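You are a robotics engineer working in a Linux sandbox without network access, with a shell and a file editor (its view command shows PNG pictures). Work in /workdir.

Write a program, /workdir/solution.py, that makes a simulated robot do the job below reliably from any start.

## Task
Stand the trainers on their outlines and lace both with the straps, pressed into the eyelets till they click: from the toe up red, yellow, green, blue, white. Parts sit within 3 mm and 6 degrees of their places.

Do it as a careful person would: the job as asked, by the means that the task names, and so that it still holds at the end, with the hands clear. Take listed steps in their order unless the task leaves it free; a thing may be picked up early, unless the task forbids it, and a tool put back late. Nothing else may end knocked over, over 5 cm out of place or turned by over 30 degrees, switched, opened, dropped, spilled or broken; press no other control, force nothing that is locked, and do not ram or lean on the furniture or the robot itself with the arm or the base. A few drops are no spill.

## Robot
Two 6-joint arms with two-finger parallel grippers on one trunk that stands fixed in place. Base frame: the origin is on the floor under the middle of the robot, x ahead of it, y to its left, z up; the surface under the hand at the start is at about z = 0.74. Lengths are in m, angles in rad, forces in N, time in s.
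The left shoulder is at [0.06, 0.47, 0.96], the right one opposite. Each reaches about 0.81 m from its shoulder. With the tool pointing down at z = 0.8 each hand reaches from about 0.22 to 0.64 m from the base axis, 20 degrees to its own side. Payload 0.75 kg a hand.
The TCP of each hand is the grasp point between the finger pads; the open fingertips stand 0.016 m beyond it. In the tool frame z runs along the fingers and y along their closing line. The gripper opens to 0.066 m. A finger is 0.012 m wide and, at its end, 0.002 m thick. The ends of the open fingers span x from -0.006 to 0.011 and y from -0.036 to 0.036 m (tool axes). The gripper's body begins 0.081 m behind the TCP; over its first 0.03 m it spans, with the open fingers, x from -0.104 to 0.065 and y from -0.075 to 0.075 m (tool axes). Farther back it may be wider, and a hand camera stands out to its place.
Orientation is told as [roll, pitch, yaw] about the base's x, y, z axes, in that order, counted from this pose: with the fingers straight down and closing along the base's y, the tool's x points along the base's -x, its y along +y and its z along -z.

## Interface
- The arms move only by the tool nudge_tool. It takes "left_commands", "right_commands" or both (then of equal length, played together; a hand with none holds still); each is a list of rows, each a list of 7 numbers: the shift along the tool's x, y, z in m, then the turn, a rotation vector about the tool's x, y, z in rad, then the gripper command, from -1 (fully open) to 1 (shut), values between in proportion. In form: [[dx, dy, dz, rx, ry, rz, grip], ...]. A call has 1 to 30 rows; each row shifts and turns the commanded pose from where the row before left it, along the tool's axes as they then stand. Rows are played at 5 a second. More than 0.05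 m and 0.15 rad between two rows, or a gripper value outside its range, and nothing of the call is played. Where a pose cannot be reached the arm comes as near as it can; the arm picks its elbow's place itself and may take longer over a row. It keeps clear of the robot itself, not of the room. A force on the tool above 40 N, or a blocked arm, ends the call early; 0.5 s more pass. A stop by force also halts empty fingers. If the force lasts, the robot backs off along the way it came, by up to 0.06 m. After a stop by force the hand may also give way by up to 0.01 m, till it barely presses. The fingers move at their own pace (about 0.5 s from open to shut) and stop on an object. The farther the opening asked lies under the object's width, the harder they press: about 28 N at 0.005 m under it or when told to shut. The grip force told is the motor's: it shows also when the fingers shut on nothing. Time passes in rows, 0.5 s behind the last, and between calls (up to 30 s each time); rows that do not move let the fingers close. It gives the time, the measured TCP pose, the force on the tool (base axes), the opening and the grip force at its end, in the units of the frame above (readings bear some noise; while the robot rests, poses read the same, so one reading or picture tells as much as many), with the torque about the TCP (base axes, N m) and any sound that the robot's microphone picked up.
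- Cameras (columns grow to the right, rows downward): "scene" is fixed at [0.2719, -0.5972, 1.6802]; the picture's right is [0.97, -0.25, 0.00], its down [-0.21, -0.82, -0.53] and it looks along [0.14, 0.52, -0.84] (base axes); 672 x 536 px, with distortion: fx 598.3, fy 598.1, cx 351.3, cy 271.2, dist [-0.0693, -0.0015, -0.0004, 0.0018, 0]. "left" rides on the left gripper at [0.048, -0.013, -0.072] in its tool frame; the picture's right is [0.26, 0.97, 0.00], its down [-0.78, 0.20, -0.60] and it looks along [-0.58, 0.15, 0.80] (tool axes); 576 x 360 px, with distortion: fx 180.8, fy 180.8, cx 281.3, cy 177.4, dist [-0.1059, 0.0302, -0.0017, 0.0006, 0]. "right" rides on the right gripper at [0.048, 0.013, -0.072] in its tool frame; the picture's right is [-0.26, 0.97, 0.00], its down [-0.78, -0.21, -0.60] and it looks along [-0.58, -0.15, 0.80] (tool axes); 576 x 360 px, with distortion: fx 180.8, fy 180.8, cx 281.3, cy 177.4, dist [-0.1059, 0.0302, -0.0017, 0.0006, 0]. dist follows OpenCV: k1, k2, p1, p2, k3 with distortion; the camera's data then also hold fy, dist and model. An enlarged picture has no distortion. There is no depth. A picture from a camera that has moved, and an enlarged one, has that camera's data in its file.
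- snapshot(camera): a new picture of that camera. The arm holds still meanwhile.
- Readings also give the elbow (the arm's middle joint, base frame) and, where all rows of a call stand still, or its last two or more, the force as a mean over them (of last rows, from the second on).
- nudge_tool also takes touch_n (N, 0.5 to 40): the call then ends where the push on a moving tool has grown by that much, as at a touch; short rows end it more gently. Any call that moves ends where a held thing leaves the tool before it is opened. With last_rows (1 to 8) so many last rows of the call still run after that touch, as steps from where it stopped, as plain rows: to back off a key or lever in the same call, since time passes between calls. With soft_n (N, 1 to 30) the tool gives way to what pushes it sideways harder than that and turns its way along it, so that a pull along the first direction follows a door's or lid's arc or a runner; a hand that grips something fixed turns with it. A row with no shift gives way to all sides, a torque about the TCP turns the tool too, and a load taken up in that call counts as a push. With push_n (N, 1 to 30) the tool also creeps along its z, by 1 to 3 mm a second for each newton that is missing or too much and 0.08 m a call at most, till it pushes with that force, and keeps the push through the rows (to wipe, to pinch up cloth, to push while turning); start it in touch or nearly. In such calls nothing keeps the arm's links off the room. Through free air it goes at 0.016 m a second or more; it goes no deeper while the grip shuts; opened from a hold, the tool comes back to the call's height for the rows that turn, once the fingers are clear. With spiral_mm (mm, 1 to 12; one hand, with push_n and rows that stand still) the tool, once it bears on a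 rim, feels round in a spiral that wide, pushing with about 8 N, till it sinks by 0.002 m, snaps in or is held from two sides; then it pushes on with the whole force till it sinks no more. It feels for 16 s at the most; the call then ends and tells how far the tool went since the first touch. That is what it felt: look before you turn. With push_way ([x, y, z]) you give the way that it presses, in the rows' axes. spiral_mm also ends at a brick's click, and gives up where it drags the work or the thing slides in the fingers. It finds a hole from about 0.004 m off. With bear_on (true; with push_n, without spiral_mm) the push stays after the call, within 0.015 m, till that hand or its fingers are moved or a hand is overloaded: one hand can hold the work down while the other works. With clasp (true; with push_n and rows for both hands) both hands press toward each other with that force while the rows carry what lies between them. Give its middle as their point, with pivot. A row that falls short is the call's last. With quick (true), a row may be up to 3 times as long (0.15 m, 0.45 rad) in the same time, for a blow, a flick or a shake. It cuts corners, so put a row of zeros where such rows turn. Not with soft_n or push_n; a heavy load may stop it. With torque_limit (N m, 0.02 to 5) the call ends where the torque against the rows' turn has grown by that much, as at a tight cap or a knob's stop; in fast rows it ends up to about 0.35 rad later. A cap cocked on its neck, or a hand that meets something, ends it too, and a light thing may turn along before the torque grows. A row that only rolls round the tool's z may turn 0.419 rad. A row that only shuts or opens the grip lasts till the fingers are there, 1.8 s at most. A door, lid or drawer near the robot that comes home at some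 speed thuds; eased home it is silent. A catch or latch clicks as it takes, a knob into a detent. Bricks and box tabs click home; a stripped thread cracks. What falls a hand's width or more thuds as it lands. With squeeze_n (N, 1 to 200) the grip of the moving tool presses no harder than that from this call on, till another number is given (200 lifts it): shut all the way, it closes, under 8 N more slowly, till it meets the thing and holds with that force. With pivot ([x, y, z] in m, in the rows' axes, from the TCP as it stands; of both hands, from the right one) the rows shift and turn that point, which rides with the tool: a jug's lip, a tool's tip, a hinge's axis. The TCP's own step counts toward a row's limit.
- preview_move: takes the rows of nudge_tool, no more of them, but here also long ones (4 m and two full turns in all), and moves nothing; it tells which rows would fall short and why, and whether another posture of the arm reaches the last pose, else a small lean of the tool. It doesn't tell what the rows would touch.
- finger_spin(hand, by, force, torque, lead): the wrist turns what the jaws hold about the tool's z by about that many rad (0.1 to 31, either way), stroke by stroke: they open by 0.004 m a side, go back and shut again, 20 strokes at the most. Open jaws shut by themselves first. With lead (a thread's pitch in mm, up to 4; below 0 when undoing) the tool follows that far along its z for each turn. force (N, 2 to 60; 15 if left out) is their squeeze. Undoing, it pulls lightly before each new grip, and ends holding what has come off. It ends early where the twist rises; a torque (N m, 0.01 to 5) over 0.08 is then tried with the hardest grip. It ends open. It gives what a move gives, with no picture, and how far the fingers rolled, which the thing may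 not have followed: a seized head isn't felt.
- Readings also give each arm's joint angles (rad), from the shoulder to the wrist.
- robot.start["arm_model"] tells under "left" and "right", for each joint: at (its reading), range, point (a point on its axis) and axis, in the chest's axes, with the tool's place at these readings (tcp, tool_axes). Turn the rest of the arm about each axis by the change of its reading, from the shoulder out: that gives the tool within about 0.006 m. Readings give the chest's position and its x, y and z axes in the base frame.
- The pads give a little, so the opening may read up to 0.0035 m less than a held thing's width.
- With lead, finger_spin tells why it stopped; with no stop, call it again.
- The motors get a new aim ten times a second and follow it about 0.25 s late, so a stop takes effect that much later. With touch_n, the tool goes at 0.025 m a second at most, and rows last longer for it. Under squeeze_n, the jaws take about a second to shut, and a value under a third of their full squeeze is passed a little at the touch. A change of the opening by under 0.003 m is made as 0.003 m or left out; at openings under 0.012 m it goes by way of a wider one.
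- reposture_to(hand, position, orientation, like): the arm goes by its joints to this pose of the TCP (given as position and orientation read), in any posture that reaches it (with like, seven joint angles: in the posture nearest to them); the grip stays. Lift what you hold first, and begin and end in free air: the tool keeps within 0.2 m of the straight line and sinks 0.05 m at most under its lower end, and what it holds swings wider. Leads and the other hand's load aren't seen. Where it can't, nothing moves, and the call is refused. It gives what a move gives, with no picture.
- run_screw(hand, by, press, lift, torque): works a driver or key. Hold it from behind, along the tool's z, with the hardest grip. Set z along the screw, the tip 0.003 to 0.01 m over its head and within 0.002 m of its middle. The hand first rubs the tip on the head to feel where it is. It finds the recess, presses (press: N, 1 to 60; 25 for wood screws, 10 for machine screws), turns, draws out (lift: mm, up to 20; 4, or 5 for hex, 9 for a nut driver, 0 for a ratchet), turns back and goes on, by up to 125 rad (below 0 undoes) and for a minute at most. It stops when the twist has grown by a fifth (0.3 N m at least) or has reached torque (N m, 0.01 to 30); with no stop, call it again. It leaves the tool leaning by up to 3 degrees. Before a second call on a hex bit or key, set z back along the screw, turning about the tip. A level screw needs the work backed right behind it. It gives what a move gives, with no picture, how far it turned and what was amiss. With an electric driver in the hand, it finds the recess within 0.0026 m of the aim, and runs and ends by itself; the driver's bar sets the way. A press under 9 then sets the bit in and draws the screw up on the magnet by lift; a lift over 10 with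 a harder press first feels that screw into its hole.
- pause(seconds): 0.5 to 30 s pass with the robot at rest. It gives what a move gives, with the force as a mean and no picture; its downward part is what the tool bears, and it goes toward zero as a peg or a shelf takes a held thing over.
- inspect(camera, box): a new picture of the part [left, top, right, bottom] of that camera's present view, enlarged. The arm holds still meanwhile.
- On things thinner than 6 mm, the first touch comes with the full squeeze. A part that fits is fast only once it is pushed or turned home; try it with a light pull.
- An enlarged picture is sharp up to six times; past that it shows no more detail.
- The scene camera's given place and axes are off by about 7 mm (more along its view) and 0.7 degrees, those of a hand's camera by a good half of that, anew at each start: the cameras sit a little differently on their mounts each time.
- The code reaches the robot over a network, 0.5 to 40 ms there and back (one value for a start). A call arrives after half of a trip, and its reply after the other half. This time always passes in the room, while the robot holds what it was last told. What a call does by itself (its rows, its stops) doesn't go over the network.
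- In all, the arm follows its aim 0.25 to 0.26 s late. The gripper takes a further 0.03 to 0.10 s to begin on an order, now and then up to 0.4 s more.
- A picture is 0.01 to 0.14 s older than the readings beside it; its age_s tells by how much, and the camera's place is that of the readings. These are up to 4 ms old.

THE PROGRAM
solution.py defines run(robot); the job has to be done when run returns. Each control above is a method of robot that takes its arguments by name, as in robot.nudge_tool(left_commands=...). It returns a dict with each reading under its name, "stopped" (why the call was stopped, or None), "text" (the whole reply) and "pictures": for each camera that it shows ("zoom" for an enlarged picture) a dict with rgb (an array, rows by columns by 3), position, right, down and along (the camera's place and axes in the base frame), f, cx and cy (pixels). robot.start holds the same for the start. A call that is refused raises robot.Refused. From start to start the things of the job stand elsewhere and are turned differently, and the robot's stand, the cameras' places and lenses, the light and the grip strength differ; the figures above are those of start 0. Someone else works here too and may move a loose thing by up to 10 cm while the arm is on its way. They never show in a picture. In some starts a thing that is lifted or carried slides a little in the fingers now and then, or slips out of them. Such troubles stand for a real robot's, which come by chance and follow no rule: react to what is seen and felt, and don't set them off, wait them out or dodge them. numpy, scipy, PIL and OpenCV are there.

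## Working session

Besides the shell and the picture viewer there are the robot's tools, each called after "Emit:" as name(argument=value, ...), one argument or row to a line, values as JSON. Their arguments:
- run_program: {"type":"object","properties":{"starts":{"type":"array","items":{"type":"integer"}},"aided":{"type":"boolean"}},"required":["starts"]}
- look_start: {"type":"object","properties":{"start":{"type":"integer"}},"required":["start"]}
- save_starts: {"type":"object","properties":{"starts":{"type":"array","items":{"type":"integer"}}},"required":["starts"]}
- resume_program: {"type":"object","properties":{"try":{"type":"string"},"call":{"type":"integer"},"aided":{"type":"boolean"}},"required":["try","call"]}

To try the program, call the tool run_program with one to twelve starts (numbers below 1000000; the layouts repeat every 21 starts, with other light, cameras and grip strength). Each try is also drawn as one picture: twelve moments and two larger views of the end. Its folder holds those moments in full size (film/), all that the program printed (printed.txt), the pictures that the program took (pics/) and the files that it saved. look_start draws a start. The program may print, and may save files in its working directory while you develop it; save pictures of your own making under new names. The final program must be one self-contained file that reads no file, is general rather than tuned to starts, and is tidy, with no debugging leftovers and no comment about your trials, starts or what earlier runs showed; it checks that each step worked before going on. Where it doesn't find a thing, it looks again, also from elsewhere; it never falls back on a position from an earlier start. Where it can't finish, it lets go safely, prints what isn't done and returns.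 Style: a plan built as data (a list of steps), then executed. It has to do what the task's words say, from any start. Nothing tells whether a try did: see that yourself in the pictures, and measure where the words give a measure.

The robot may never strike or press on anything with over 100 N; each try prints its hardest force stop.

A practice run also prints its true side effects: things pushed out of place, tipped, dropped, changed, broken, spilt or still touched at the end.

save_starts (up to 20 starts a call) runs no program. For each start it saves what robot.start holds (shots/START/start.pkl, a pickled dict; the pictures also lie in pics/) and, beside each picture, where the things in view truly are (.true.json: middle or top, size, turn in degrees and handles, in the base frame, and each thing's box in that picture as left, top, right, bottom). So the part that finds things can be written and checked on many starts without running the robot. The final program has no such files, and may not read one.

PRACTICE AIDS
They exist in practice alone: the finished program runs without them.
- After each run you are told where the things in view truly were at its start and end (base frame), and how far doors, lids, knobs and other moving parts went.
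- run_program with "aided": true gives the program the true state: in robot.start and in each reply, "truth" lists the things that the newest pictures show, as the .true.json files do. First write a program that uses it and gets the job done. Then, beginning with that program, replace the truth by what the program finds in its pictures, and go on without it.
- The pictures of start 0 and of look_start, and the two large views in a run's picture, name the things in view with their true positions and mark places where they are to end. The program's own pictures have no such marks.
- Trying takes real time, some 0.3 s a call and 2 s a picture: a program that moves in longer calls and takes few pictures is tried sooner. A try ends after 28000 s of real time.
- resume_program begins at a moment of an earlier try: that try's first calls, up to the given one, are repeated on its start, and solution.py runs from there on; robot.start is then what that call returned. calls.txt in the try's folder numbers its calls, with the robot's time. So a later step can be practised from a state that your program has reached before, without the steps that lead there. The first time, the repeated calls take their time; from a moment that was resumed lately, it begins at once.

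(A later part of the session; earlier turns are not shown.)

```bash
cd /workdir; cat src/90_main.py; cat src/70_trainer.py; cat src/75_grasps.py
```

```text
# ----------------------------------------------------------------- the job

class Cell:
    """The robot and what it knows of the table; its public methods are the steps of the plan."""

    def __init__(self, robot):
        self.robot = robot
        self.arms = {name: Arm(robot, name) for name in SIDES}
        self.arms["left"].partner, self.arms["right"].partner = self.arms["right"], self.arms["left"]
        self.trainers = {"left": Trainer(self, self.arms["right"]),
                         "right": Trainer(self, self.arms["left"])}
        self.straps = {(side, colour): Strap(self.trainers[side], colour) for side in SIDES for colour in COLOURS}
        self.scene = self.board = self.ground = None

    def park(self, but=None):
        """Draw the arms back from the table."""
        for _ in range(5):
            moves = [(arm, arm.way_to(arm.parked)) for arm in self.arms.values()
                     if arm is not but and gap(arm.tip, arm.parked) > 0.05]
            if not moves:
                return
            together(*moves)
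        raise Failed("an arm could not be drawn back")

    def survey(self, afresh=True):
        """Look the table over with the scene camera."""
        if afresh or self.scene is None:
            self.park()
            scene = survey(self.robot)
            if self.board is None:
                self.board = spot_board(scene)
            if self.board is None:
                raise Failed("the board was not seen")
            self.scene, self.ground = scene, Ground(scene, self.board)
        return self.scene

    def calibrate(self):
        """Learn where the hands' cameras sit."""
        for y in (0.3, 0.15, 0.36, 0.22):
            unknown = [arm for arm in self.arms.values() if not arm.calibrated]
            for arm in unknown:
                arm.set_opening(FULL_OPENING)
            if unknown:
                together(*[(arm, arm.way_to(frame(-Z, Y, [0.25, arm.side * y, 0.95]))) for arm in unknown])
            for arm in unknown:
                arm.calibrated = find_fingers(arm)
        if not all(arm.calibrated for arm in self.arms.values()):
            raise Failed("the fingertips were not seen")

    def trainer(self, side):
        """A trainer, with the other arm out of the way."""
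        self.park(but=self.trainers[side].arm)
        return self.trainers[side]

    def measure(self, side):
        self.trainer(side).measure()

    def stand(self, side):
        self.trainer(side).stand()

    @property
    def pops(self):
        return sum(arm.pops for arm in self.arms.values())

    def has_popped(self):
        """Whether, by the sounds heard, fewer straps are fast than have been laced."""
        return sum(trainer.arm.clicks - len(trainer.laced) for trainer in self.trainers.values()) < 0

    def missing(self, side):
        """The colours that were laced into a trainer but are not seen there."""
        trainer = self.trainer(side)
        if trainer.laced and not trainer.view():
            raise Failed(f"the {trainer.name} cannot be viewed")
        return [colour for colour in COLOURS if colour in trainer.laced and not self.straps[side, colour].is_seated()]

    def mend(self, side):
        """Lace again what is seen to have come out of a trainer; after a pop that leaves no sign, press each strap."""
        trainer, missing, pops = self.trainers[side], self.missing(side), self.pops
        if len(missing) == len(trainer.laced) > 1:
            trainer.stand()
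            missing = self.missing(side)
        for colour in missing + [colour for colour in trainer.laced[::-1] if colour not in missing]:
            if self.pops == pops and (colour in missing or self.has_popped()):
                trainer.laced.remove(colour)
                self.straps[side, colour].lace()

    def recover(self, side):
        """Mend the trainers, this one first, till that is done without a further pop."""
        for _ in range(8):
            pops = self.pops
            for suspect in sorted(SIDES, key=lambda other: other != side):
                if self.pops == pops and self.has_popped():
                    self.mend(suspect)
            if self.pops == pops:
                for trainer in self.trainers.values():
                    trainer.arm.clicks = len(trainer.laced)
                return
        raise Failed("straps keep popping out")

    def lace(self, side, colour):
        """Lace a trainer up to this colour, from the toe; what pops out meanwhile comes first."""
        for _ in range(8):
            self.recover(side)
            due = [each for each in COLOURS[:COLOURS.index(colour) + 1] if each not in self.trainer(side).laced]
            if not due:
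                return
            self.straps[side, due[0]].lace()
        raise Failed("straps keep popping out")

    def centre(self, side):
        """Take a laced trainer by its last strap again if it stands in a corner of the play between its pegs."""
        trainer, last = self.trainers[side], COLOURS[-1]
        for _ in range(2):
            self.lace(side, last)
            if self.missing(side) or not trainer.is_in_corner():
                return
            trainer.laced.remove(last)
            self.straps[side, last].lace()

    def inspect(self, side):
        """See that a trainer is on its outline with all its straps in."""
        trainer = self.trainers[side]
        self.lace(side, COLOURS[-1])
        if self.missing(side):
            self.mend(side)
            raise Failed(f"not all straps are seen in the eyelets of the {trainer.name}")
        if not trainer.is_home():
            raise Failed(f"the {trainer.name} has left its outline")


SIDES = ("left", "right")
PLAN = [
    ("calibrate",),
    ("survey",),
    *[(action, side) for side in SIDES for action in ("measure", "stand")],
    ("survey",),
    *[("lace", side, colour) for colour in COLOURS for side in SIDES],
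    *[(action, side) for action in ("centre", "inspect") for side in SIDES],
]
ATTEMPTS = 3


def carry_out(cell, action, *arguments):
    """Do one step of the plan, letting go after each failure; None if it has worked, else what went wrong."""
    for _ in range(ATTEMPTS):
        problem = attempt(getattr(cell, action), *arguments)
        if problem is None:
            break
        for arm in cell.arms.values():
            attempt(arm.let_go)
    return problem


def run(robot):
    cell, given_up = Cell(robot), set()
    for task in PLAN:
        concerned = set(task[1:2] or SIDES)
        problem = "an earlier step failed" if concerned <= given_up else carry_out(cell, *task)
        if problem:
            given_up |= concerned
            print("Not done:", " ".join(task), "-", problem)
    problem = carry_out(cell, "park")
    if problem:
        print("Not done: park -", problem)
    elif not given_up:
        print("Both trainers stand on their outlines and are laced.")
# ---------------------------------------------------------------- trainers

class Trainer:
    """One trainer, its outline, and the arm on its side, in whose eyes both are known."""

    def __init__(self, cell, arm):
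        self.cell, self.arm = cell, arm
        self.name = "right trainer" if arm.side > 0 else "left trainer"
        self.eyelets, self.outline = Eyelets(arm.side > 0), Outline(arm.side > 0)
        self.middle = self.eyelets.points.mean(0)
        self.pose = self.place = self.place_in_scene = self.outline_fits = self.grasp = None
        self.seats = {colour: flat(*pair.mean(0) + Z * SEAT_HEIGHT, 90 * DEG)
                      for colour, pair in zip(COLOURS, self.eyelets.pairs)}
        self.laced = []

    def outline_on(self, board):
        return board @ shift(Y * self.arm.side * OUTLINES_APART / 2)

    def fit_outline(self, guess):
        """The outline as the hand's camera sees it, if it is about where the guess has it."""
        picture = self.arm.look(carry(guess, self.outline.points), 0.025)
        for reach in (0.03, 0.008):
            fit = Fit(picture, self.outline, "paint", guess, spread(20, 4), reach, 0.05)
            guess = fit.pose
        return fit if fit.support > 0.75 and fit.count > 80 else None

    def find_outline(self):
        """Measure the outline from several sides, which also calibrates the arm."""
        guess = in_scene = self.outline_on(self.cell.board)
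        fits, inward = [], -self.arm.side * DEG
        for reach in (0.012, 0.004):
            in_scene = Fit(self.cell.scene, self.outline, "paint", in_scene,
                           spread([8, 8, 0.1], [0.1, 0.1, 3]), reach, 0.05).pose
        for tilt, azimuth, distance, roll in ((25, 40, 0.25, 70), (35, 35, 0.27, 0), (30, 10, 0.33, -40),
                                              (45, 0, 0.3, 0), (40, 20, 0.33, 30), (50, 10, 0.27, -20)):
            if not self.arm.view(guess[:3, 3], tilt * DEG, azimuth * inward, distance, roll * inward, 24 * DEG):
                continue
            fit = self.fit_outline(guess)
            if not fit and not fits:
                board = spot_board(self.arm.look(guess[:3, 3], 0.2))
                fit = None if board is None else self.fit_outline(self.outline_on(board))
            if fit:
                fits.append(fit)
                guess = learn_offsets(self.arm, fits, [])
            if len(fits) == 4:
                break
        if len(fits) < 2:
            raise Failed(f"the outline of the {self.name} was not seen")
        self.place, self.place_in_scene, self.outline_fits = guess, in_scene, fits

    def fit(self, picture, guess, doubt):
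        """Fit the eyelets that the straps laced so far leave in view."""
        picture = copy(picture)
        for colour in self.laced:
            picture.hide(STRAPS[colour], guess @ self.seats[colour])
        return fit_eyelets(picture, self.eyelets, guess, doubt)

    def track(self, guess, doubt=spread(5, 3)):
        """The trainer's pose by its eyelets, if it is still about where it was."""
        fit = self.fit(self.arm.look(carry(guess, self.eyelets.points), 0.016), guess, doubt)
        return fit if fit.support > 0.7 - 0.03 * len(self.laced) and fit.count > 100 - 16 * len(self.laced) else None

    def find(self):
        """Find the trainer afresh: where it last was, else by the scene camera, else by looking round."""
        def beside(x, y):
            return shift(Z * (TABLE - BOARD)) @ self.place @ shift([x, self.arm.side * y, 0])

        def hints():
            yield self.pose
            for afresh in (False, True):
                seen = spot_eyelets(self.cell.survey(afresh), self.eyelets,
                                    carry(self.to_scene @ beside(0, 0.14), self.middle), 0.19)
                yield None if seen is None else inverse(self.to_scene) @ seen
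            for x, y in ((0, 0.14), (-0.12, 0.14), (0, 0), (0, 0.26), (-0.12, 0.26)):
                yield beside(x, y)

        def guesses(near):
            if self.laced:
                yield self.pose
            for radius in (0.075, 0.15):
                yield find_eyelets(self.arm.look(near, radius), self.eyelets, near, radius + 0.04)

        for hint in hints():
            if hint is None:
                continue
            near = carry(hint, self.middle)
            if not self.arm.view(near, 35 * DEG, np.clip(yaw_of(hint), -40 * DEG, 40 * DEG), 0.19):
                continue
            for guess in guesses(near):
                is_own = guess is not None and self.arm.side * between(self.place, guess)[1] > -0.06
                fit = self.track(guess, spread(10, 8)) if is_own else None
                if fit:
                    self.pose = fit.pose
                    return fit
        raise Failed(f"the {self.name} was not found")

    @property
    def to_scene(self):
        """What turns a pose as this arm knows it into one as the scene camera sees it."""
        return self.place_in_scene @ inverse(self.place)

    def is_home(self):
        """Whether it stands flat between its pegs, which leave it about 2 mm of play."""
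        off = between(self.place, self.pose)
        return (np.hypot(*off[:2]) < 8 * MM and abs(off[2]) < 6 * MM
                and np.hypot(*off[3:5]) < (1.7 + 0.3 * len(self.laced)) * DEG and abs(off[5]) < 3 * DEG)

    def view(self):
        """Bring the camera over the straps; False if it cannot get there."""
        self.arm.set_opening(FULL_OPENING)
        return self.arm.view(carry(self.pose, self.middle), 25 * DEG, 0, 0.15)

    def way_home(self):
        """The shift that would set it midway between its pegs."""
        return (carry(self.place, self.middle + 0.7 * MM * X) - carry(self.pose, self.middle)) * [1, 1, 0]

    def is_in_corner(self):
        return abs(self.way_home()[:2]).min() > 1.6 * MM

    def take(self):
        """Pinch the nearer eyelet flap over the trainer's middle; False if it had moved."""
        arm = self.arm
        grasps = [frame(downward(tilt * DEG, 0), Y, [0.014, arm.side * 0.0297, 0.096]) for tilt in (30, 20, 10, 40)]
        self.grasp = min(grasps, key=lambda grasp: sum(
            arm.strain(shift(Z * height) @ where @ grasp) for where in (self.pose, self.place) for height in (0, 0.06)))
        arm.set_opening(0.027)
        for back, go in ((0.04, arm.travel), (0.026, arm.move), (0.016, arm.move)):
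            go(self.pose @ self.grasp @ shift(-Z * back))
            fit = self.track(self.pose)
            if not fit:
                return False
            self.pose = fit.pose
            if back < 0.03 and np.hypot(*between(self.pose @ self.grasp, arm.tip)[:2]) < 2 * MM:
                break
        arm.move(self.pose @ self.grasp @ shift(Z * MM), stride=0.004, learn=False)
        arm.work_fingers(0)
        fit = self.track(self.pose)
        if not fit or not 0.0145 < arm.opening < 0.024:
            return False
        self.pose = fit.pose
        off = between(self.pose @ self.grasp, arm.tip)
        return abs(off[0]) < 6 * MM and off[2] > -4 * MM

    def carry_to(self, where, stride=0.012, **options):
        """Move the held trainer to a pose and see how it sits then; False if it has slipped."""
        arm = self.arm
        held = inverse(arm.tip) @ self.pose
        arm.move(where @ inverse(held), stride=stride, **options)
        fit = self.track(arm.tip @ held, spread(5, 5)) if arm.opening > 0.012 else None
        if fit:
            self.pose = fit.pose
        return fit is not None

    def set_down(self):
        """Lift the held trainer over the pegs and lower it between them; False if it slipped."""
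        over = 0.052
        level = flat(*self.pose[:2, 3], BOARD + over, yaw_of(self.pose))
        if not (self.carry_to(shift(Z * 0.02) @ self.pose, 0.006) and self.carry_to(level)
                and self.carry_to(shift(Z * over) @ self.place, 0.02)):
            return False
        for x, y in ((-0.5, 0), (-0.5, 3), (-0.5, -3), (-3.5, 0), (2.5, 0)):
            aim = self.place @ shift([x * MM, y * MM, 0])
            for height in (0.044, 0.038, 0.033, 0.028):
                if not self.carry_to(shift(Z * height) @ aim, 0.004):
                    return False
                off = between(aim, self.pose)
                if np.hypot(*off[:2]) < 1.3 * MM and abs(off[5]) < 0.4 * DEG:
                    break
            if not self.carry_to(shift(-Z * 0.006) @ aim, 0.005, learn=False):
                return False
            if between(self.place, self.pose)[2] < 6 * MM:
                return True
            if not self.carry_to(shift(Z * over) @ self.place, 0.008):
                return False
        return False

    def let_go(self):
        arm = self.arm
        arm.rest()
        arm.work_fingers(0.027)
        arm.ease(-0.035 * arm.tip[:3, 2], 0.012)

    def measure(self):
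        """Find the outline and the trainer, and calibrate the arm by both."""
        self.find_outline()
        fit = self.find()
        self.place = learn_offsets(self.arm, self.outline_fits, [fit])
        self.pose = self.arm.tip @ self.arm.mount @ inverse(fit.picture.pose) @ fit.pose

    def stand(self):
        """Stand the trainer on its outline."""
        for _ in range(4):
            self.arm.set_opening(FULL_OPENING)
            self.find()
            if self.is_home():
                return
            lag = self.arm.lag.copy()
            if self.take():
                self.set_down()
            self.arm.lag = lag
            self.let_go()
        raise Failed(f"the {self.name} is not on its outline")


# ------------------------------------------------------------------ grasps

class Grasp:
    """Where the tip goes in a strap's axes, and where it sits once the fingers have shut.

    A grasp that laces can carry the strap straight into the eyelets; with any
    other the strap is first laid where such a grasp is possible.
    """

    def __init__(self, held, width, laces=False, cost=0.0, askew=(0, 0)):
        self.held, self.width, self.laces, self.cost = held, width, laces, cost
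        yaw, roll = askew
        self.tip = pose(rot(Y * yaw) @ held[:3, :3] @ rot(X * roll), held[:3, 3])


def slanted(slant, flip):
    """A tip that closes along a strap, slanted from over it toward its side, and its pad's points in millimetres."""
    low = 4.95 * abs(np.cos(slant)) - 4.07
    tip = frame([0, -np.sin(slant), -np.cos(slant)], flip * X, [0, low * MM, 0])
    back, across = np.mgrid[0:12:25j, 0:1:41j].reshape(2, -1)
    pad = np.c_[(9.9 + 0.538 * back) * across - 4.95 - 0.339 * back, 0 * back, -back]
    return tip, carry(tip, pad * MM).T / MM


def by_the_ends(slant, flip):
    """Pinch the block's ends just above the band."""
    tip, (_, y, z) = slanted(slant, flip)
    band = 6.6 + 1.7 * np.sqrt(np.maximum(1 - (y / 3.23) ** 2, 0))
    return shift(Z * MM * ((band - z)[abs(y) < 3.23].max() + 0.2)) @ tip


def by_the_pin(x, slant, flip):
    """Pinch a pin of a fallen strap just under its head."""
    tip, (_, y, z) = slanted(slant, flip)
    return shift([x, 0, -MM * (z[abs(y) < 3.9].max() + 0.3)]) @ tip


def across_the_block(down, closing, lean):
    """Pinch two long faces of the block, leaning along the strap."""
    depth = 4.07 - 4.95 * abs(np.sin(lean)) if down[1] else 1.5
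    return frame(down * np.cos(lean) + X * np.sin(lean), closing,
                 BLOCK + MM * (down * depth + X * 2.5 * np.sin(lean)))


def by_the_band(end, flip, lean):
    """Pinch the band of a lying strap between the block and a head."""
    slope = rot(Y * end * 12 * DEG)
    return frame(slope @ [np.sin(lean), -np.cos(lean), 0], flip * slope[:, 2],
                 MM * np.array([15 * end, 4.95 * abs(np.sin(lean)) - 4.07, 5.5]))


def all_grasps(colour):
    length, width, height = 2 * BLOCK_HALF
    grasps = [Grasp(by_the_ends(slant * DEG, flip), length, True, cost) for slant, flip, cost in (
        (54, 1, 0), (50, 1, 0.01), (60, 1, 0.02), (46, 1, 0.03), (66, 1, 0.1), (54, -1, 0.15), (46, -1, 0.2))]
    for flip in (1, -1):
        plain = [(by_the_ends(slant * DEG, flip), length, 0.0008 * abs(slant - 75))
                 for slant in (0, 25, 44, 54, 66, 78, 90, 102)]
        for lean in (0, -15, 15, -28, 28, -38, 38, -46, 46):
            plain += [(across_the_block(-Y, flip * Z, lean * DEG), height, 0.0008 * abs(lean)),
                      (across_the_block(-Z, flip * Y, lean * DEG), width, 0.0008 * abs(lean)),
                      (across_the_block(Z, flip * Y, lean * DEG), width, 0.0008 * abs(lean))]
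        plain += [(by_the_band(end, flip, lean * DEG), 3.4 * MM, 0.15 + 0.002 * abs(lean))
                  for end in (1, -1) for lean in (0, -12, 12)]
        plain += [(by_the_pin(end * PIN_SPAN[colour] / 2, slant * DEG, flip), 2.9 * MM, 0.15 + 0.001 * abs(slant - 95))
                  for end in (1, -1) for slant in (60, 70, 90, 105, 120, 135, 155, 180)]
        grasps += [Grasp(held, size, False, 0.3 + cost + (abs(yaw) + (1.5 if size > 3 * MM else 4) * abs(roll)) / 100,
                         (yaw * DEG, roll * DEG))
                   for held, size, cost in plain for yaw in (0, -15, 15) for roll in (0, -10, 10)]
    return grasps


GRASPS = {colour: all_grasps(colour) for colour in COLOURS}
FORKS = [Grasp(turned(np.eye(4), Y * lean * DEG) @ frame(-Z, flip * Y, Z * 2.2 * MM), 2 * BLOCK_HALF[1],
               cost=0.04 * abs(lean)) for lean in (0, -15, 15, -25, 25) for flip in (1, -1)]
POKES = [Grasp(frame(downward(slant * DEG, 90 * DEG), flip * Z, [0, -BLOCK_HALF[1], 12 * MM]), 0)
         for slant in (69, 58, 80) for flip in (1, -1)]
HALF_TURN = pose(rot(Z * np.pi))
PLAY = 0.01


def finger_corners(opening, backs):
    """The corners of both fingers at these distances behind their ends."""
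    return np.vstack([lump[4:] for back in backs for lump in finger_solid(opening, back).lumps])


REACHING = np.vstack([HAND, finger_corners(0.026, (0.035, 0.05, 0.065, 0.08))])
FINGER_ENDS = {width: finger_corners(width + PLAY, (0, 0.005, 0.01, 0.016, 0.024, 0.035))
               for width in {grasp.width for grasp in GRASPS[COLOURS[0]] + POKES}}
```

```bash
cd /workdir; cat src/40_arm.py; cat dev/ed.py; cat dev/e6.py; cat tmp/build.py
```

```text
# -------------------------------------------------------------------- arms

MOVING_JOINTS = [0, 1, 3, 4, 5, 6]
AT_REST = np.diag([-1.0, 1, -1])
SCATTER = np.array([1.0, 1.8, 3.0, 3.5, 3.0, 3.5]) * 1e-3
SAG = np.array([0, -11, 0, 0, 0, 0]) * 1e-3
FRICTION = np.array([3, 17, 9, 6, 5, 5]) * 1e-3
STIFFNESS = np.array([150.0, 205, 205, 45, 50, 10])
ROOM = np.array([0.2, 0.1, 0.55, 0.3, 0.25, 0.25])
ROW_SHIFT, ROW_TURN, MOST_ROWS = 0.048, 0.145, 30


class Arm:
    """One arm: its kinematics, its calibration and what it was last told.

    Poses are true poses of the tip.  The joints' readings are off by constant
    angles, which are learned from pictures; they also trail their aim by a
    sag plus friction, which is learned from every free move.
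    """

    def __init__(self, robot, name):
        self.robot, self.name, self.partner = robot, name, None
        self.side = 1 if name == "left" else -1
        start = robot.start
        model = start["arm_model"][name]
        points = np.array(model["point"]) + start["chest position"]
        self.shoulder = points[1]
        ends = [points[1], points[3], points[5], np.add(model["tcp"], start["chest position"])]
        self.links = np.linalg.norm(np.diff(ends, axis=0), axis=1)
        upper = points[3] - points[1]
        self.crank = np.arctan2(np.hypot(*upper[:2]), upper[2]) - model["at"][1]
        self.limits = np.array(model["range"])[MOVING_JOINTS].T + [[0.004], [-0.004]]
        self.limits[0, 2] = self.crank + 0.1
        self.limits[0, 4] = 0.1
        self.offsets, self.calibrated = np.zeros(6), False
        self.snaps = self.pops = self.clicks = 0
        self.parked = self.tip_at(np.array([-1.85 * self.side, -0.6, 2.35, 0, 0.95, 0]))
        self.read(start)
        self.aim = self.joints.copy()
        self.grip = -1.0
        self.lens = start["pictures"][name]
        self.mount = inverse(self.tip) @ camera_pose(self.lens)
        self.lag = np.c_[SAG, FRICTION]
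        self.lag_doubt = np.array([np.diag([s, s / 2]) ** 2 for s in FRICTION])

    def tool(self, q):
        turn = rot(Z * q[0])
        forearm = turn @ rot(Y * (q[1] + q[2]))
        hand = forearm @ rot(Z * q[3]) @ rot(Y * q[4]) @ rot(Z * q[5])
        ways = np.c_[turn @ rot(Y * (q[1] + self.crank))[:, 2], forearm[:, 2], hand[:, 2]]
        return pose(hand, self.shoulder + ways @ self.links)

    def solve(self, tool, least_bend=0.0):
        """Joint angles for a pose of the tool; the arm stretches toward what is too far."""
        upper, fore, hand = self.links
        wrist = tool[:3, 3] - hand * tool[:3, 2] - self.shoulder
        bend = np.arccos(np.clip((wrist @ wrist - upper ** 2 - fore ** 2) / (2 * upper * fore), -1, np.cos(least_bend)))
        lean = (np.arctan2(np.hypot(*wrist[:2]), wrist[2])
                - np.arctan2(fore * np.sin(bend), upper + fore * np.cos(bend)))
        waist = np.arctan2(wrist[1], wrist[0])
        r = (rot(Z * waist) @ rot(Y * (lean + bend))).T @ tool[:3, :3]
        return np.array([waist, lean - self.crank, bend + self.crank, np.arctan2(r[1, 2], r[0, 2]),
                         np.arccos(np.clip(r[2, 2], -1, 1)), np.arctan2(r[2, 1], -r[2, 0])])

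    def tip_at(self, joints):
        return self.tool(joints + self.offsets) @ TIP

    @property
    def tip(self):
        return self.tip_at(self.joints)

    def joints_for(self, tip):
        return self.solve(tip @ inverse(TIP)) - self.offsets

    def strain(self, tip):
        """How near a pose brings the joints to the ends of their ranges; infinite if beyond."""
        q = self.joints_for(tip)
        room = np.minimum(q - self.limits[0], self.limits[1] - q) / ROOM
        return (np.maximum(1 - room, 0) ** 2).sum() if room.min() > 0 else np.inf

    def reaches(self, tip):
        return self.strain(tip) < np.inf

    def read(self, reply):
        turn = Rotation.from_euler("xyz", reply[self.name + "_orientation"]).as_matrix()
        self.joints = self.solve(pose(turn @ AT_REST, reply[self.name + "_position"]))
        self.opening = reply[self.name + "_gripper_width"]
        self.force = np.array(reply[self.name + "_contact_force"])
        self.reply = reply

    def note(self, reply):
        """Take in the reply to a move; any stop sets the commanded poses of both arms to the measured ones."""
        self.read(reply)
        heard = str(reply.get("heard"))
        snaps, pops = heard.count("snap"), heard.count("pop")
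        self.snaps, self.pops, self.clicks = self.snaps + snaps, self.pops + pops, self.clicks + snaps - pops
        if reply["stopped"]:
            for arm in (self, self.partner):
                arm.read(reply)
                arm.reset_aim(arm.joints)

    def reset_aim(self, aim):
        """Note that the commanded pose was set anew, so that no error in it is left to pass for sag."""
        self.aim, self.lag[:, 0] = aim, SAG

    def set_opening(self, opening):
        """Choose the opening that the next rows ask for."""
        self.grip = float(np.clip(1 - 2 * opening / FULL_OPENING, -1, 1))

    def rows_to(self, aims):
        """Rows that lead the commanded pose through these joint angles."""
        rows, last = [], self.aim
        for aim in aims:
            six = between(self.tool(last), self.tool(aim))
            parts = max(np.linalg.norm(six[:3]) / ROW_SHIFT, np.linalg.norm(six[3:]) / ROW_TURN)
            if parts > 1:
                self.aim, before = last, self.aim
                rows += self.rows_to(np.linspace(last, aim, int(parts) + 2)[1:])
                self.aim = before
            else:
                rows.append([*map(float, six), self.grip])
            last = aim
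        return rows

    def play(self, aims, **options):
        """Send the arm through these aims and return the last reply."""
        rows = self.rows_to(aims)
        for first in range(0, len(rows), MOST_ROWS):
            reply = self.robot.nudge_tool(
                **{self.name + "_commands": rows[first:first + MOST_ROWS]}, **options)
            self.note(reply)
            if self.has_lost_aim():
                self.regain_aim()
                return dict(reply, stopped="a pose was out of reach")
            if reply["stopped"]:
                return reply
        self.aim = np.array(aims[-1])
        return reply

    def has_lost_aim(self):
        """Whether a row has fallen short, or the elbow has gone through the straight position."""
        return "out of reach" in self.reply["text"] or self.reply[self.name + "_joint angles"][3] < self.crank - 0.02

    def regain_aim(self):
        """Name the commanded pose anew: just above the hand, with the elbow bent."""
        self.aim = self.joints
        aim = self.solve(shift(Z * 0.02) @ self.tool(self.joints), 0.5)
        above = self.tool(aim)
        try:
            reply = self.robot.reposture_to(
                hand=self.name, position=above[:3, 3].tolist(), like=np.insert(aim, 2, 0).tolist(),
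                orientation=Rotation.from_matrix(above[:3, :3] @ AT_REST).as_euler("xyz").tolist())
        except self.robot.Refused:
            return
        self.reset_aim(aim)
        self.note(reply)

    def follow(self, path, rest=0, learn=True, **options):
        """Move the joints along a path, leading each by as much as it trails."""
        start, last, aims = self.joints, self.joints, []
        for q in path:
            way = np.where(abs(q - last) * len(path) > [4e-4, 4e-4, 6e-4, 3e-3, 1e-3, 3e-3],
                           np.sign(q - last), 0)
            aims.append(np.clip(q + self.lag[:, 0] + way * self.lag[:, 1], *self.limits))
            pace, last = abs(q - last), q
        reply = self.play(aims + aims[-1:] * rest, **options)
        if learn and not reply["stopped"]:
            self.learn_lag(way, pace * 0.5 ** rest, self.joints - start, path[-1] - start)
        return reply

    def learn_lag(self, way, pace, moved, wanted):
        travel = np.linalg.norm(moved)
        for j in range(6):
            size = self.lag[j, 1]
            self.lag_doubt[j] += np.diag([0.12 + min(travel, 1) * 0.6, 0.06 + min(travel, 1) * 0.2]) ** 2 * size ** 2
            if way[j]:
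                trail = self.aim[j] - self.joints[j]
                if abs(wanted[j]) > 1e-3 and moved[j] / wanted[j] < 0.25:
                    trail += way[j] * 0.12 * size
                h = np.array([1, way[j]])
                gain = self.lag_doubt[j] @ h / (h @ self.lag_doubt[j] @ h + (SCATTER[j] + 0.1 * pace[j]) ** 2)
                self.lag[j] += gain * (trail - h @ self.lag[j])
                self.lag_doubt[j] -= np.outer(gain, h @ self.lag_doubt[j])
                self.lag[j, 1] = np.clip(self.lag[j, 1], 1.5e-3, 0.03)

    def line(self, target, stride=0.03, start=None):
        """Joint angles along the straight way to a pose."""
        start = self.tip if start is None else start
        six = between(start, target)
        count = int(max(np.linalg.norm(six[:3]) / stride, np.linalg.norm(six[3:]) / 0.13)) + 1
        return [self.joints_for(start @ step(six * k / count)) for k in range(1, count + 1)]

    def swing(self, target, start=None):
        """Joint angles along the way to a pose on which all joints turn evenly."""
        first = self.joints if start is None else self.joints_for(start)
        last = self.joints_for(target)
        marks = [self.tool(q) for q in np.linspace(first, last, 9)]
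        count = max(max(gap(a, b) / 0.042, angle(a, b) / 0.135) for a, b in zip(marks, marks[1:]))
        return list(np.linspace(first, last, int(8 * count) + 2)[1:])

    def move(self, *targets, stride=0.03, rest=1, **options):
        """Go straight through these poses."""
        path, start = [], self.tip
        for target in targets:
            if not self.reaches(target):
                raise Failed(f"the {self.name} arm cannot reach there")
            path += self.line(target, stride, start)
            start = target
        return self.follow(path, rest, **options)

    def raised(self, tip):
        """The pose straight above this one at which the hand clears all that stands."""
        lowest = min(carry(tip, HAND)[:, 2].min(), tip[2, 3])
        return shift(Z * max(CLEAR - lowest, 0)) @ tip

    def way_to(self, target):
        """Joint angles along the way up, across and down to a pose; in between, the elbow stays bent."""
        up, over = self.raised(self.tip), self.raised(target)
        path = self.line(up, 0.04) if gap(up, self.tip) > 0.005 else []
        path += path[-1:] + [self.joints_for(self.raised(self.tip_at(q))) for q in self.swing(over, up)]
        if gap(over, target) > 0.005:
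            path += path[-1:] + self.line(target, 0.035, over)
        path = np.clip(path, *self.limits)
        for k, q in enumerate(path):
            least = min(self.crank + 0.35, self.joints[2] + 0.06 * (k + 1), path[-1, 2] + 0.06 * (len(path) - k - 1))
            if q[2] < least:
                q[:] = self.solve(self.tool(q), least - self.crank)
        return list(np.clip(path, *self.limits))

    def is_free(self, target, *further):
        """Whether the way to a pose, and on through further ones, keeps clear of the robot itself."""
        way = self.way_to(target)
        tools = [self.tool(q) for q in (self.aim, *way[::-max(len(way) // 8, 1)][::-1],
                                        *map(self.joints_for, further))]
        rows = [[*map(float, between(a, b)), self.grip] for a, b in zip(tools, tools[1:])]
        return "fall short" not in self.robot.preview_move(**{self.name + "_commands": rows})["text"]

    def travel(self, target):
        """Go up, across and down to a pose; near full stretch, friction alone may stop a move."""
        if not self.reaches(target):
            raise Failed(f"the {self.name} arm cannot reach there")
        for stride in (0.03, 0.008, 0.008, 0.008, 0.008):
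            start = self.tip
            away = (target - start)[:3, 3]
            near = angle(start, target) < 0.3 and (np.linalg.norm(away) < 0.06 or np.hypot(*away[:2]) < 0.015)
            stopped = self.follow(self.line(target, stride) if near else self.way_to(target), rest=1)["stopped"]
            if not stopped or "held thing" in stopped:
                return
            if gap(start, self.tip) < 2 * MM:
                break
        raise Failed("a move was stopped: " + stopped)

    def ease(self, way, stride):
        """Move by a shift while in touch with something; how far the tip has come along it."""
        start = self.tip
        self.follow(self.line(shift(way) @ start, stride), rest=1, learn=False)
        return unit(way) @ (self.tip - start)[:3, 3]

    def rest(self):
        """Stay where the hand is, without pressing on anything."""
        self.play([self.joints + self.lag[:, 0]])

    def release(self):
        """Open the fingers a little and draw them back."""
        self.rest()
        self.work_fingers(max(self.opening, 0.012) + 0.009)
        self.ease(-0.025 * self.tip[:3, 2], 0.008)

    def holds(self):
        return self.grip == 1 and self.opening > MM

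    def let_go(self):
        """Lower whatever the fingers hold till it rests, and release it."""
        if self.grip == 1:
            for _ in range(25 if self.holds() else 0):
                if self.ease(-0.012 * Z, 0.006) < 0.004:
                    break
            self.release()

    def leads_for(self, force, joints):
        """By how much the aims must lead the joints for the tip to push with a force."""
        here = self.tip_at(joints)[:3, 3]
        levers = np.array([self.tip_at(joints + d)[:3, 3] - here for d in np.eye(6) * 1e-4]) / 1e-4
        return levers @ force / STIFFNESS

    def shove(self, way):
        """Push harder and harder, short of the arm's stop, till what the tip bears on gives a little."""
        aim, start, force = self.aim, self.tip, 8.0
        for _ in range(10):
            if self.play([aim + self.leads_for(way * force, self.joints)] * 2)["stopped"]:
                force *= 0.8
            else:
                self.note(self.robot.pause(seconds=0.5 + force / 8))
                force = min(force + np.clip(0.6 * (35 - np.linalg.norm(self.force)), -6, 7), 36)
            if gap(self.tip, start) > 0.006:
                break
        self.rest()

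    def work_fingers(self, opening):
        """Open or shut without moving; the jolt of a finger's first touch may halt them."""
        self.set_opening(opening)
        for _ in range(3):
            if not self.play([self.aim])["stopped"]:
                return

    def view(self, point, tilt, azimuth, distance, roll=0.0, lead=17 * DEG):
        """Bring the camera to see a point along a slanted way, by lead clear of the tool's axis."""
        for more in np.arange(0, 50, 5) * DEG:
            way = downward(tilt + more, azimuth)
            turn = frame(way, heading(azimuth + 90 * DEG + roll), point)[:3, :3] @ rot(Y * lead)
            view = pose(turn, point - way * distance - turn @ self.mount[:3, 3])
            view = shift(way * gap(view, self.raised(view)) / way[2]) @ view
            if self.strain(view) < 0.3 and self.is_free(view):
                self.travel(view)
                return True
        return False

    def look(self, points, margin=0.01):
        """An enlarged picture of these points from the hand's camera."""
        data = enlarge(self.robot, self.name, self.lens, self.tip @ self.mount, points, margin)
        picture = Picture(data, self.tip @ self.mount, self.joints)
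        picture.hide(finger_solid(self.opening, 0.045), self.tip)
        return picture


def enlarge(robot, camera, lens, where, points, margin):
    """The camera's data and enlarged picture for a box round these points."""
    local = carry(inverse(where), np.reshape(points, (-1, 3)))
    local = np.vstack([local + margin * d for d in (X, -X, Y, -Y)])
    local[:, 2] = np.maximum(local[:, 2], np.linalg.norm(local[:, :2], axis=1) / 2)
    matrix = np.array([[lens["f"], 0, lens["cx"]], [0, lens.get("fy", lens["f"]), lens["cy"]], [0, 0, 1]])
    uv = cv2.projectPoints(local, np.zeros(3), np.zeros(3), matrix,
                           np.asarray(lens.get("dist", np.zeros(5)), float))[0].reshape(-1, 2)
    size = np.array(lens["rgb"].shape[1::-1])
    low, high = np.clip(uv.min(0), 0, size), np.clip(uv.max(0), 0, size)
    half = size / 2 * np.clip(((high - low) / size).max(), 1 / 6, 1)
    middle = np.clip((low + high) / 2, half, size - half)
    box = [int(round(v)) for v in (*(middle - half), *(middle + half))]
    return robot.inspect(camera=camera, box=box)["pictures"]["zoom"]


def survey(robot):
    """The workspace as the scene camera shows it, pieced together from enlarged pictures."""
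    lens = robot.start["pictures"]["scene"]
    where, tile = camera_pose(lens), np.array(lens["rgb"].shape[1::-1])
    f = np.linalg.norm(where[:3, 3] - WORKSPACE.mean(0)) / (0.7 * MM)
    local = carry(inverse(where), lattice(*WORKSPACE, 0.02))
    uv = local[:, :2] / local[:, 2:] * f
    low, size = uv.min(0), np.ptp(uv, axis=0).astype(int)
    rgb, hidden = np.zeros((*size[::-1], 3), np.uint8), np.ones(size[::-1], np.uint8)
    part = size / np.ceil(size / (0.97 * tile))
    for corner in np.unique(np.minimum((uv - low) // part, np.round(size / part) - 1), axis=0):
        edges = (low + part * (corner + lattice([-0.05] * 2, [1.05] * 2, 2))) / f
        data = enlarge(robot, "scene", lens, where, carry(where, np.c_[edges, np.ones(4)]), 0)
        zoom = f / data["f"]
        warp = np.c_[np.eye(2) * zoom, -low - zoom * np.array([data["cx"], data["cy"]])]
        covered = cv2.warpAffine(np.full(tile[::-1], 255, np.uint8), warp, size) == 255
        rgb[covered], hidden[covered] = cv2.warpAffine(data["rgb"], warp, size)[covered], 0
    picture = Picture(dict(rgb=rgb, f=f, cx=-low[0], cy=-low[1]), where)
    picture.hidden = hidden
    return picture


def together(*moves):
    """Lead both arms through their paths at once; each move is (arm, path)."""
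    plans = {arm: [q + arm.lag[:, 0] for q in path] for arm, path in moves}
    rows = {arm: arm.rows_to(aims) for arm, aims in plans.items()}
    count = max(map(len, rows.values())) + 2
    for arm in rows:
        rows[arm] += [[0.0] * 6 + [arm.grip]] * (count - len(rows[arm]))
    for first in range(0, count, MOST_ROWS):
        reply = arm.robot.nudge_tool(**{arm.name + "_commands": rows[arm][first:first + MOST_ROWS]
                                        for arm in rows})
        for arm in rows:
            arm.aim = plans[arm][-1]
            arm.note(reply)
            reply = dict(reply, heard=None)
        if any(arm.has_lost_aim() for arm in rows):
            for arm in rows:
                arm.regain_aim()
            return
        if reply["stopped"]:
            return


def sub(p,*pairs):
    p='/workdir/'+p; s=open(p).read()
    for a,b in pairs:
        assert s.count(a)==1,(p,a,s.count(a)); s=s.replace(a,b)
    open(p,'w').write(s)
def cut(p,a,b,new):
    p='/workdir/'+p; s=open(p).read(); i=s.index(a); j=s.index(b,i) if b else len(s); open(p,'w').write(s[:i]+new+s[j:])
import sys,os,copy,ctypes; sys.path.insert(0,'/workdir/dev'); ctypes.CDLL('libc.so.6').mallopt(-3,1<<20)
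from hooks import *; from tracer import *
S=load(); instrument_straps(S,*instrument(S))
S.Picture.__getstate__=lambda p:{k:v for k,v in dict(p.__dict__,layers={}).items() if k!='plain'}
def attach(c,robot):
    c.robot=robot
    for a in c.arms.values(): a.robot=robot
def checkpoint(c,k,task=()):
    robot=c.robot; r=robot.pause(seconds=0.5)
    attach(c,None); pickle.dump((c,k),open(f'ck{k:02d}_call{robot.k}_t{r["t"]:.2f}.pkl','wb')); attach(c,robot)
    print('== checkpoint',k,'call',robot.k,'t',r['t'],*task,flush=True); return r['t']
class Stop(BaseException): pass
def attempt(f,*a):
    import traceback
    try: f(*a)
    except S.Failed as e: print('ATTEMPT FAILED',e); return str(e)
    except Exception as e: print('ATTEMPT Error',traceback.format_exc()[-900:]); return repr(e)
S.attempt=attempt
note=S.Arm.note
def capped(a,r):
    note(a,r)
    if r['t']>LIMIT[0]: raise Stop
S.Arm.note=capped; LIMIT=[1e9]
def resume(robot):
    if robot.start['t']==0: return S.Cell(Rec(robot)),0
    fs=sorted(glob.glob(f'/workdir/runs/*_start{os.getcwd().split("start")[-1]}/ck*_t*.pkl'),key=lambda f:(round(abs(float(f.split('_t')[-1][:-4])-robot.start['t']),2),f))
    print('resuming from',fs[0],robot.start['t']); c,k=pickle.load(open(fs[0],'rb')); attach(c,Rec(robot)); c.robot.k=int(fs[0].split('call')[1].split('_')[0])
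    return c,k
@guarded
def run(robot,upto=99,step_limit=600):
    c,k=resume(robot); t=robot.start['t']
    try:
        for i,task in enumerate(S.PLAN[:upto]):
            if i<k: continue
            LIMIT[0]=t+step_limit; problem=S.carry_out(c,*task)
            if problem:
                print('STEP FAILED',task,problem)
                if task[0]!='inspect': break
            t=checkpoint(c,i+1,task)
    except Stop: print('STEP FAILED: too long',task)
    LIMIT[0]=1e9; c.survey(); import resource; u=resource.getrusage(0); print('RSS MB',u.ru_maxrss//1024,'cpu',u.ru_utime)
import glob,ast,re,collections
text='\n\n\n'.join(open(f).read().strip('\n') for f in sorted(glob.glob('/workdir/src/*.py')))+'\n'
open('/workdir/solution.py','w').write(text)
t=ast.parse(text)
defs=collections.Counter()
for n in ast.walk(t):
    if isinstance(n,(ast.FunctionDef,ast.ClassDef)): defs[n.name]+=1
for n in t.body:
    if isinstance(n,ast.Assign):
        for x in ast.walk(n.targets[0]):
            if isinstance(x,ast.Name): defs[x.id]+=1
for n in ast.walk(t):
    if isinstance(n,ast.Attribute) and isinstance(n.ctx,ast.Store): defs[n.attr]+=1
print('maybe unused:',[k for k,v in defs.items() if len(re.findall(r'\b'+k+r'\b',text))<=v and not k.startswith('__')])
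print('lines',text.count('\n'),'long',[i+1 for i,l in enumerate(text.split('\n')) if len(l)>120])
print('io:',re.findall(r'open\(|pickle|imread|imwrite|import sys|import os|print\(',text))
```

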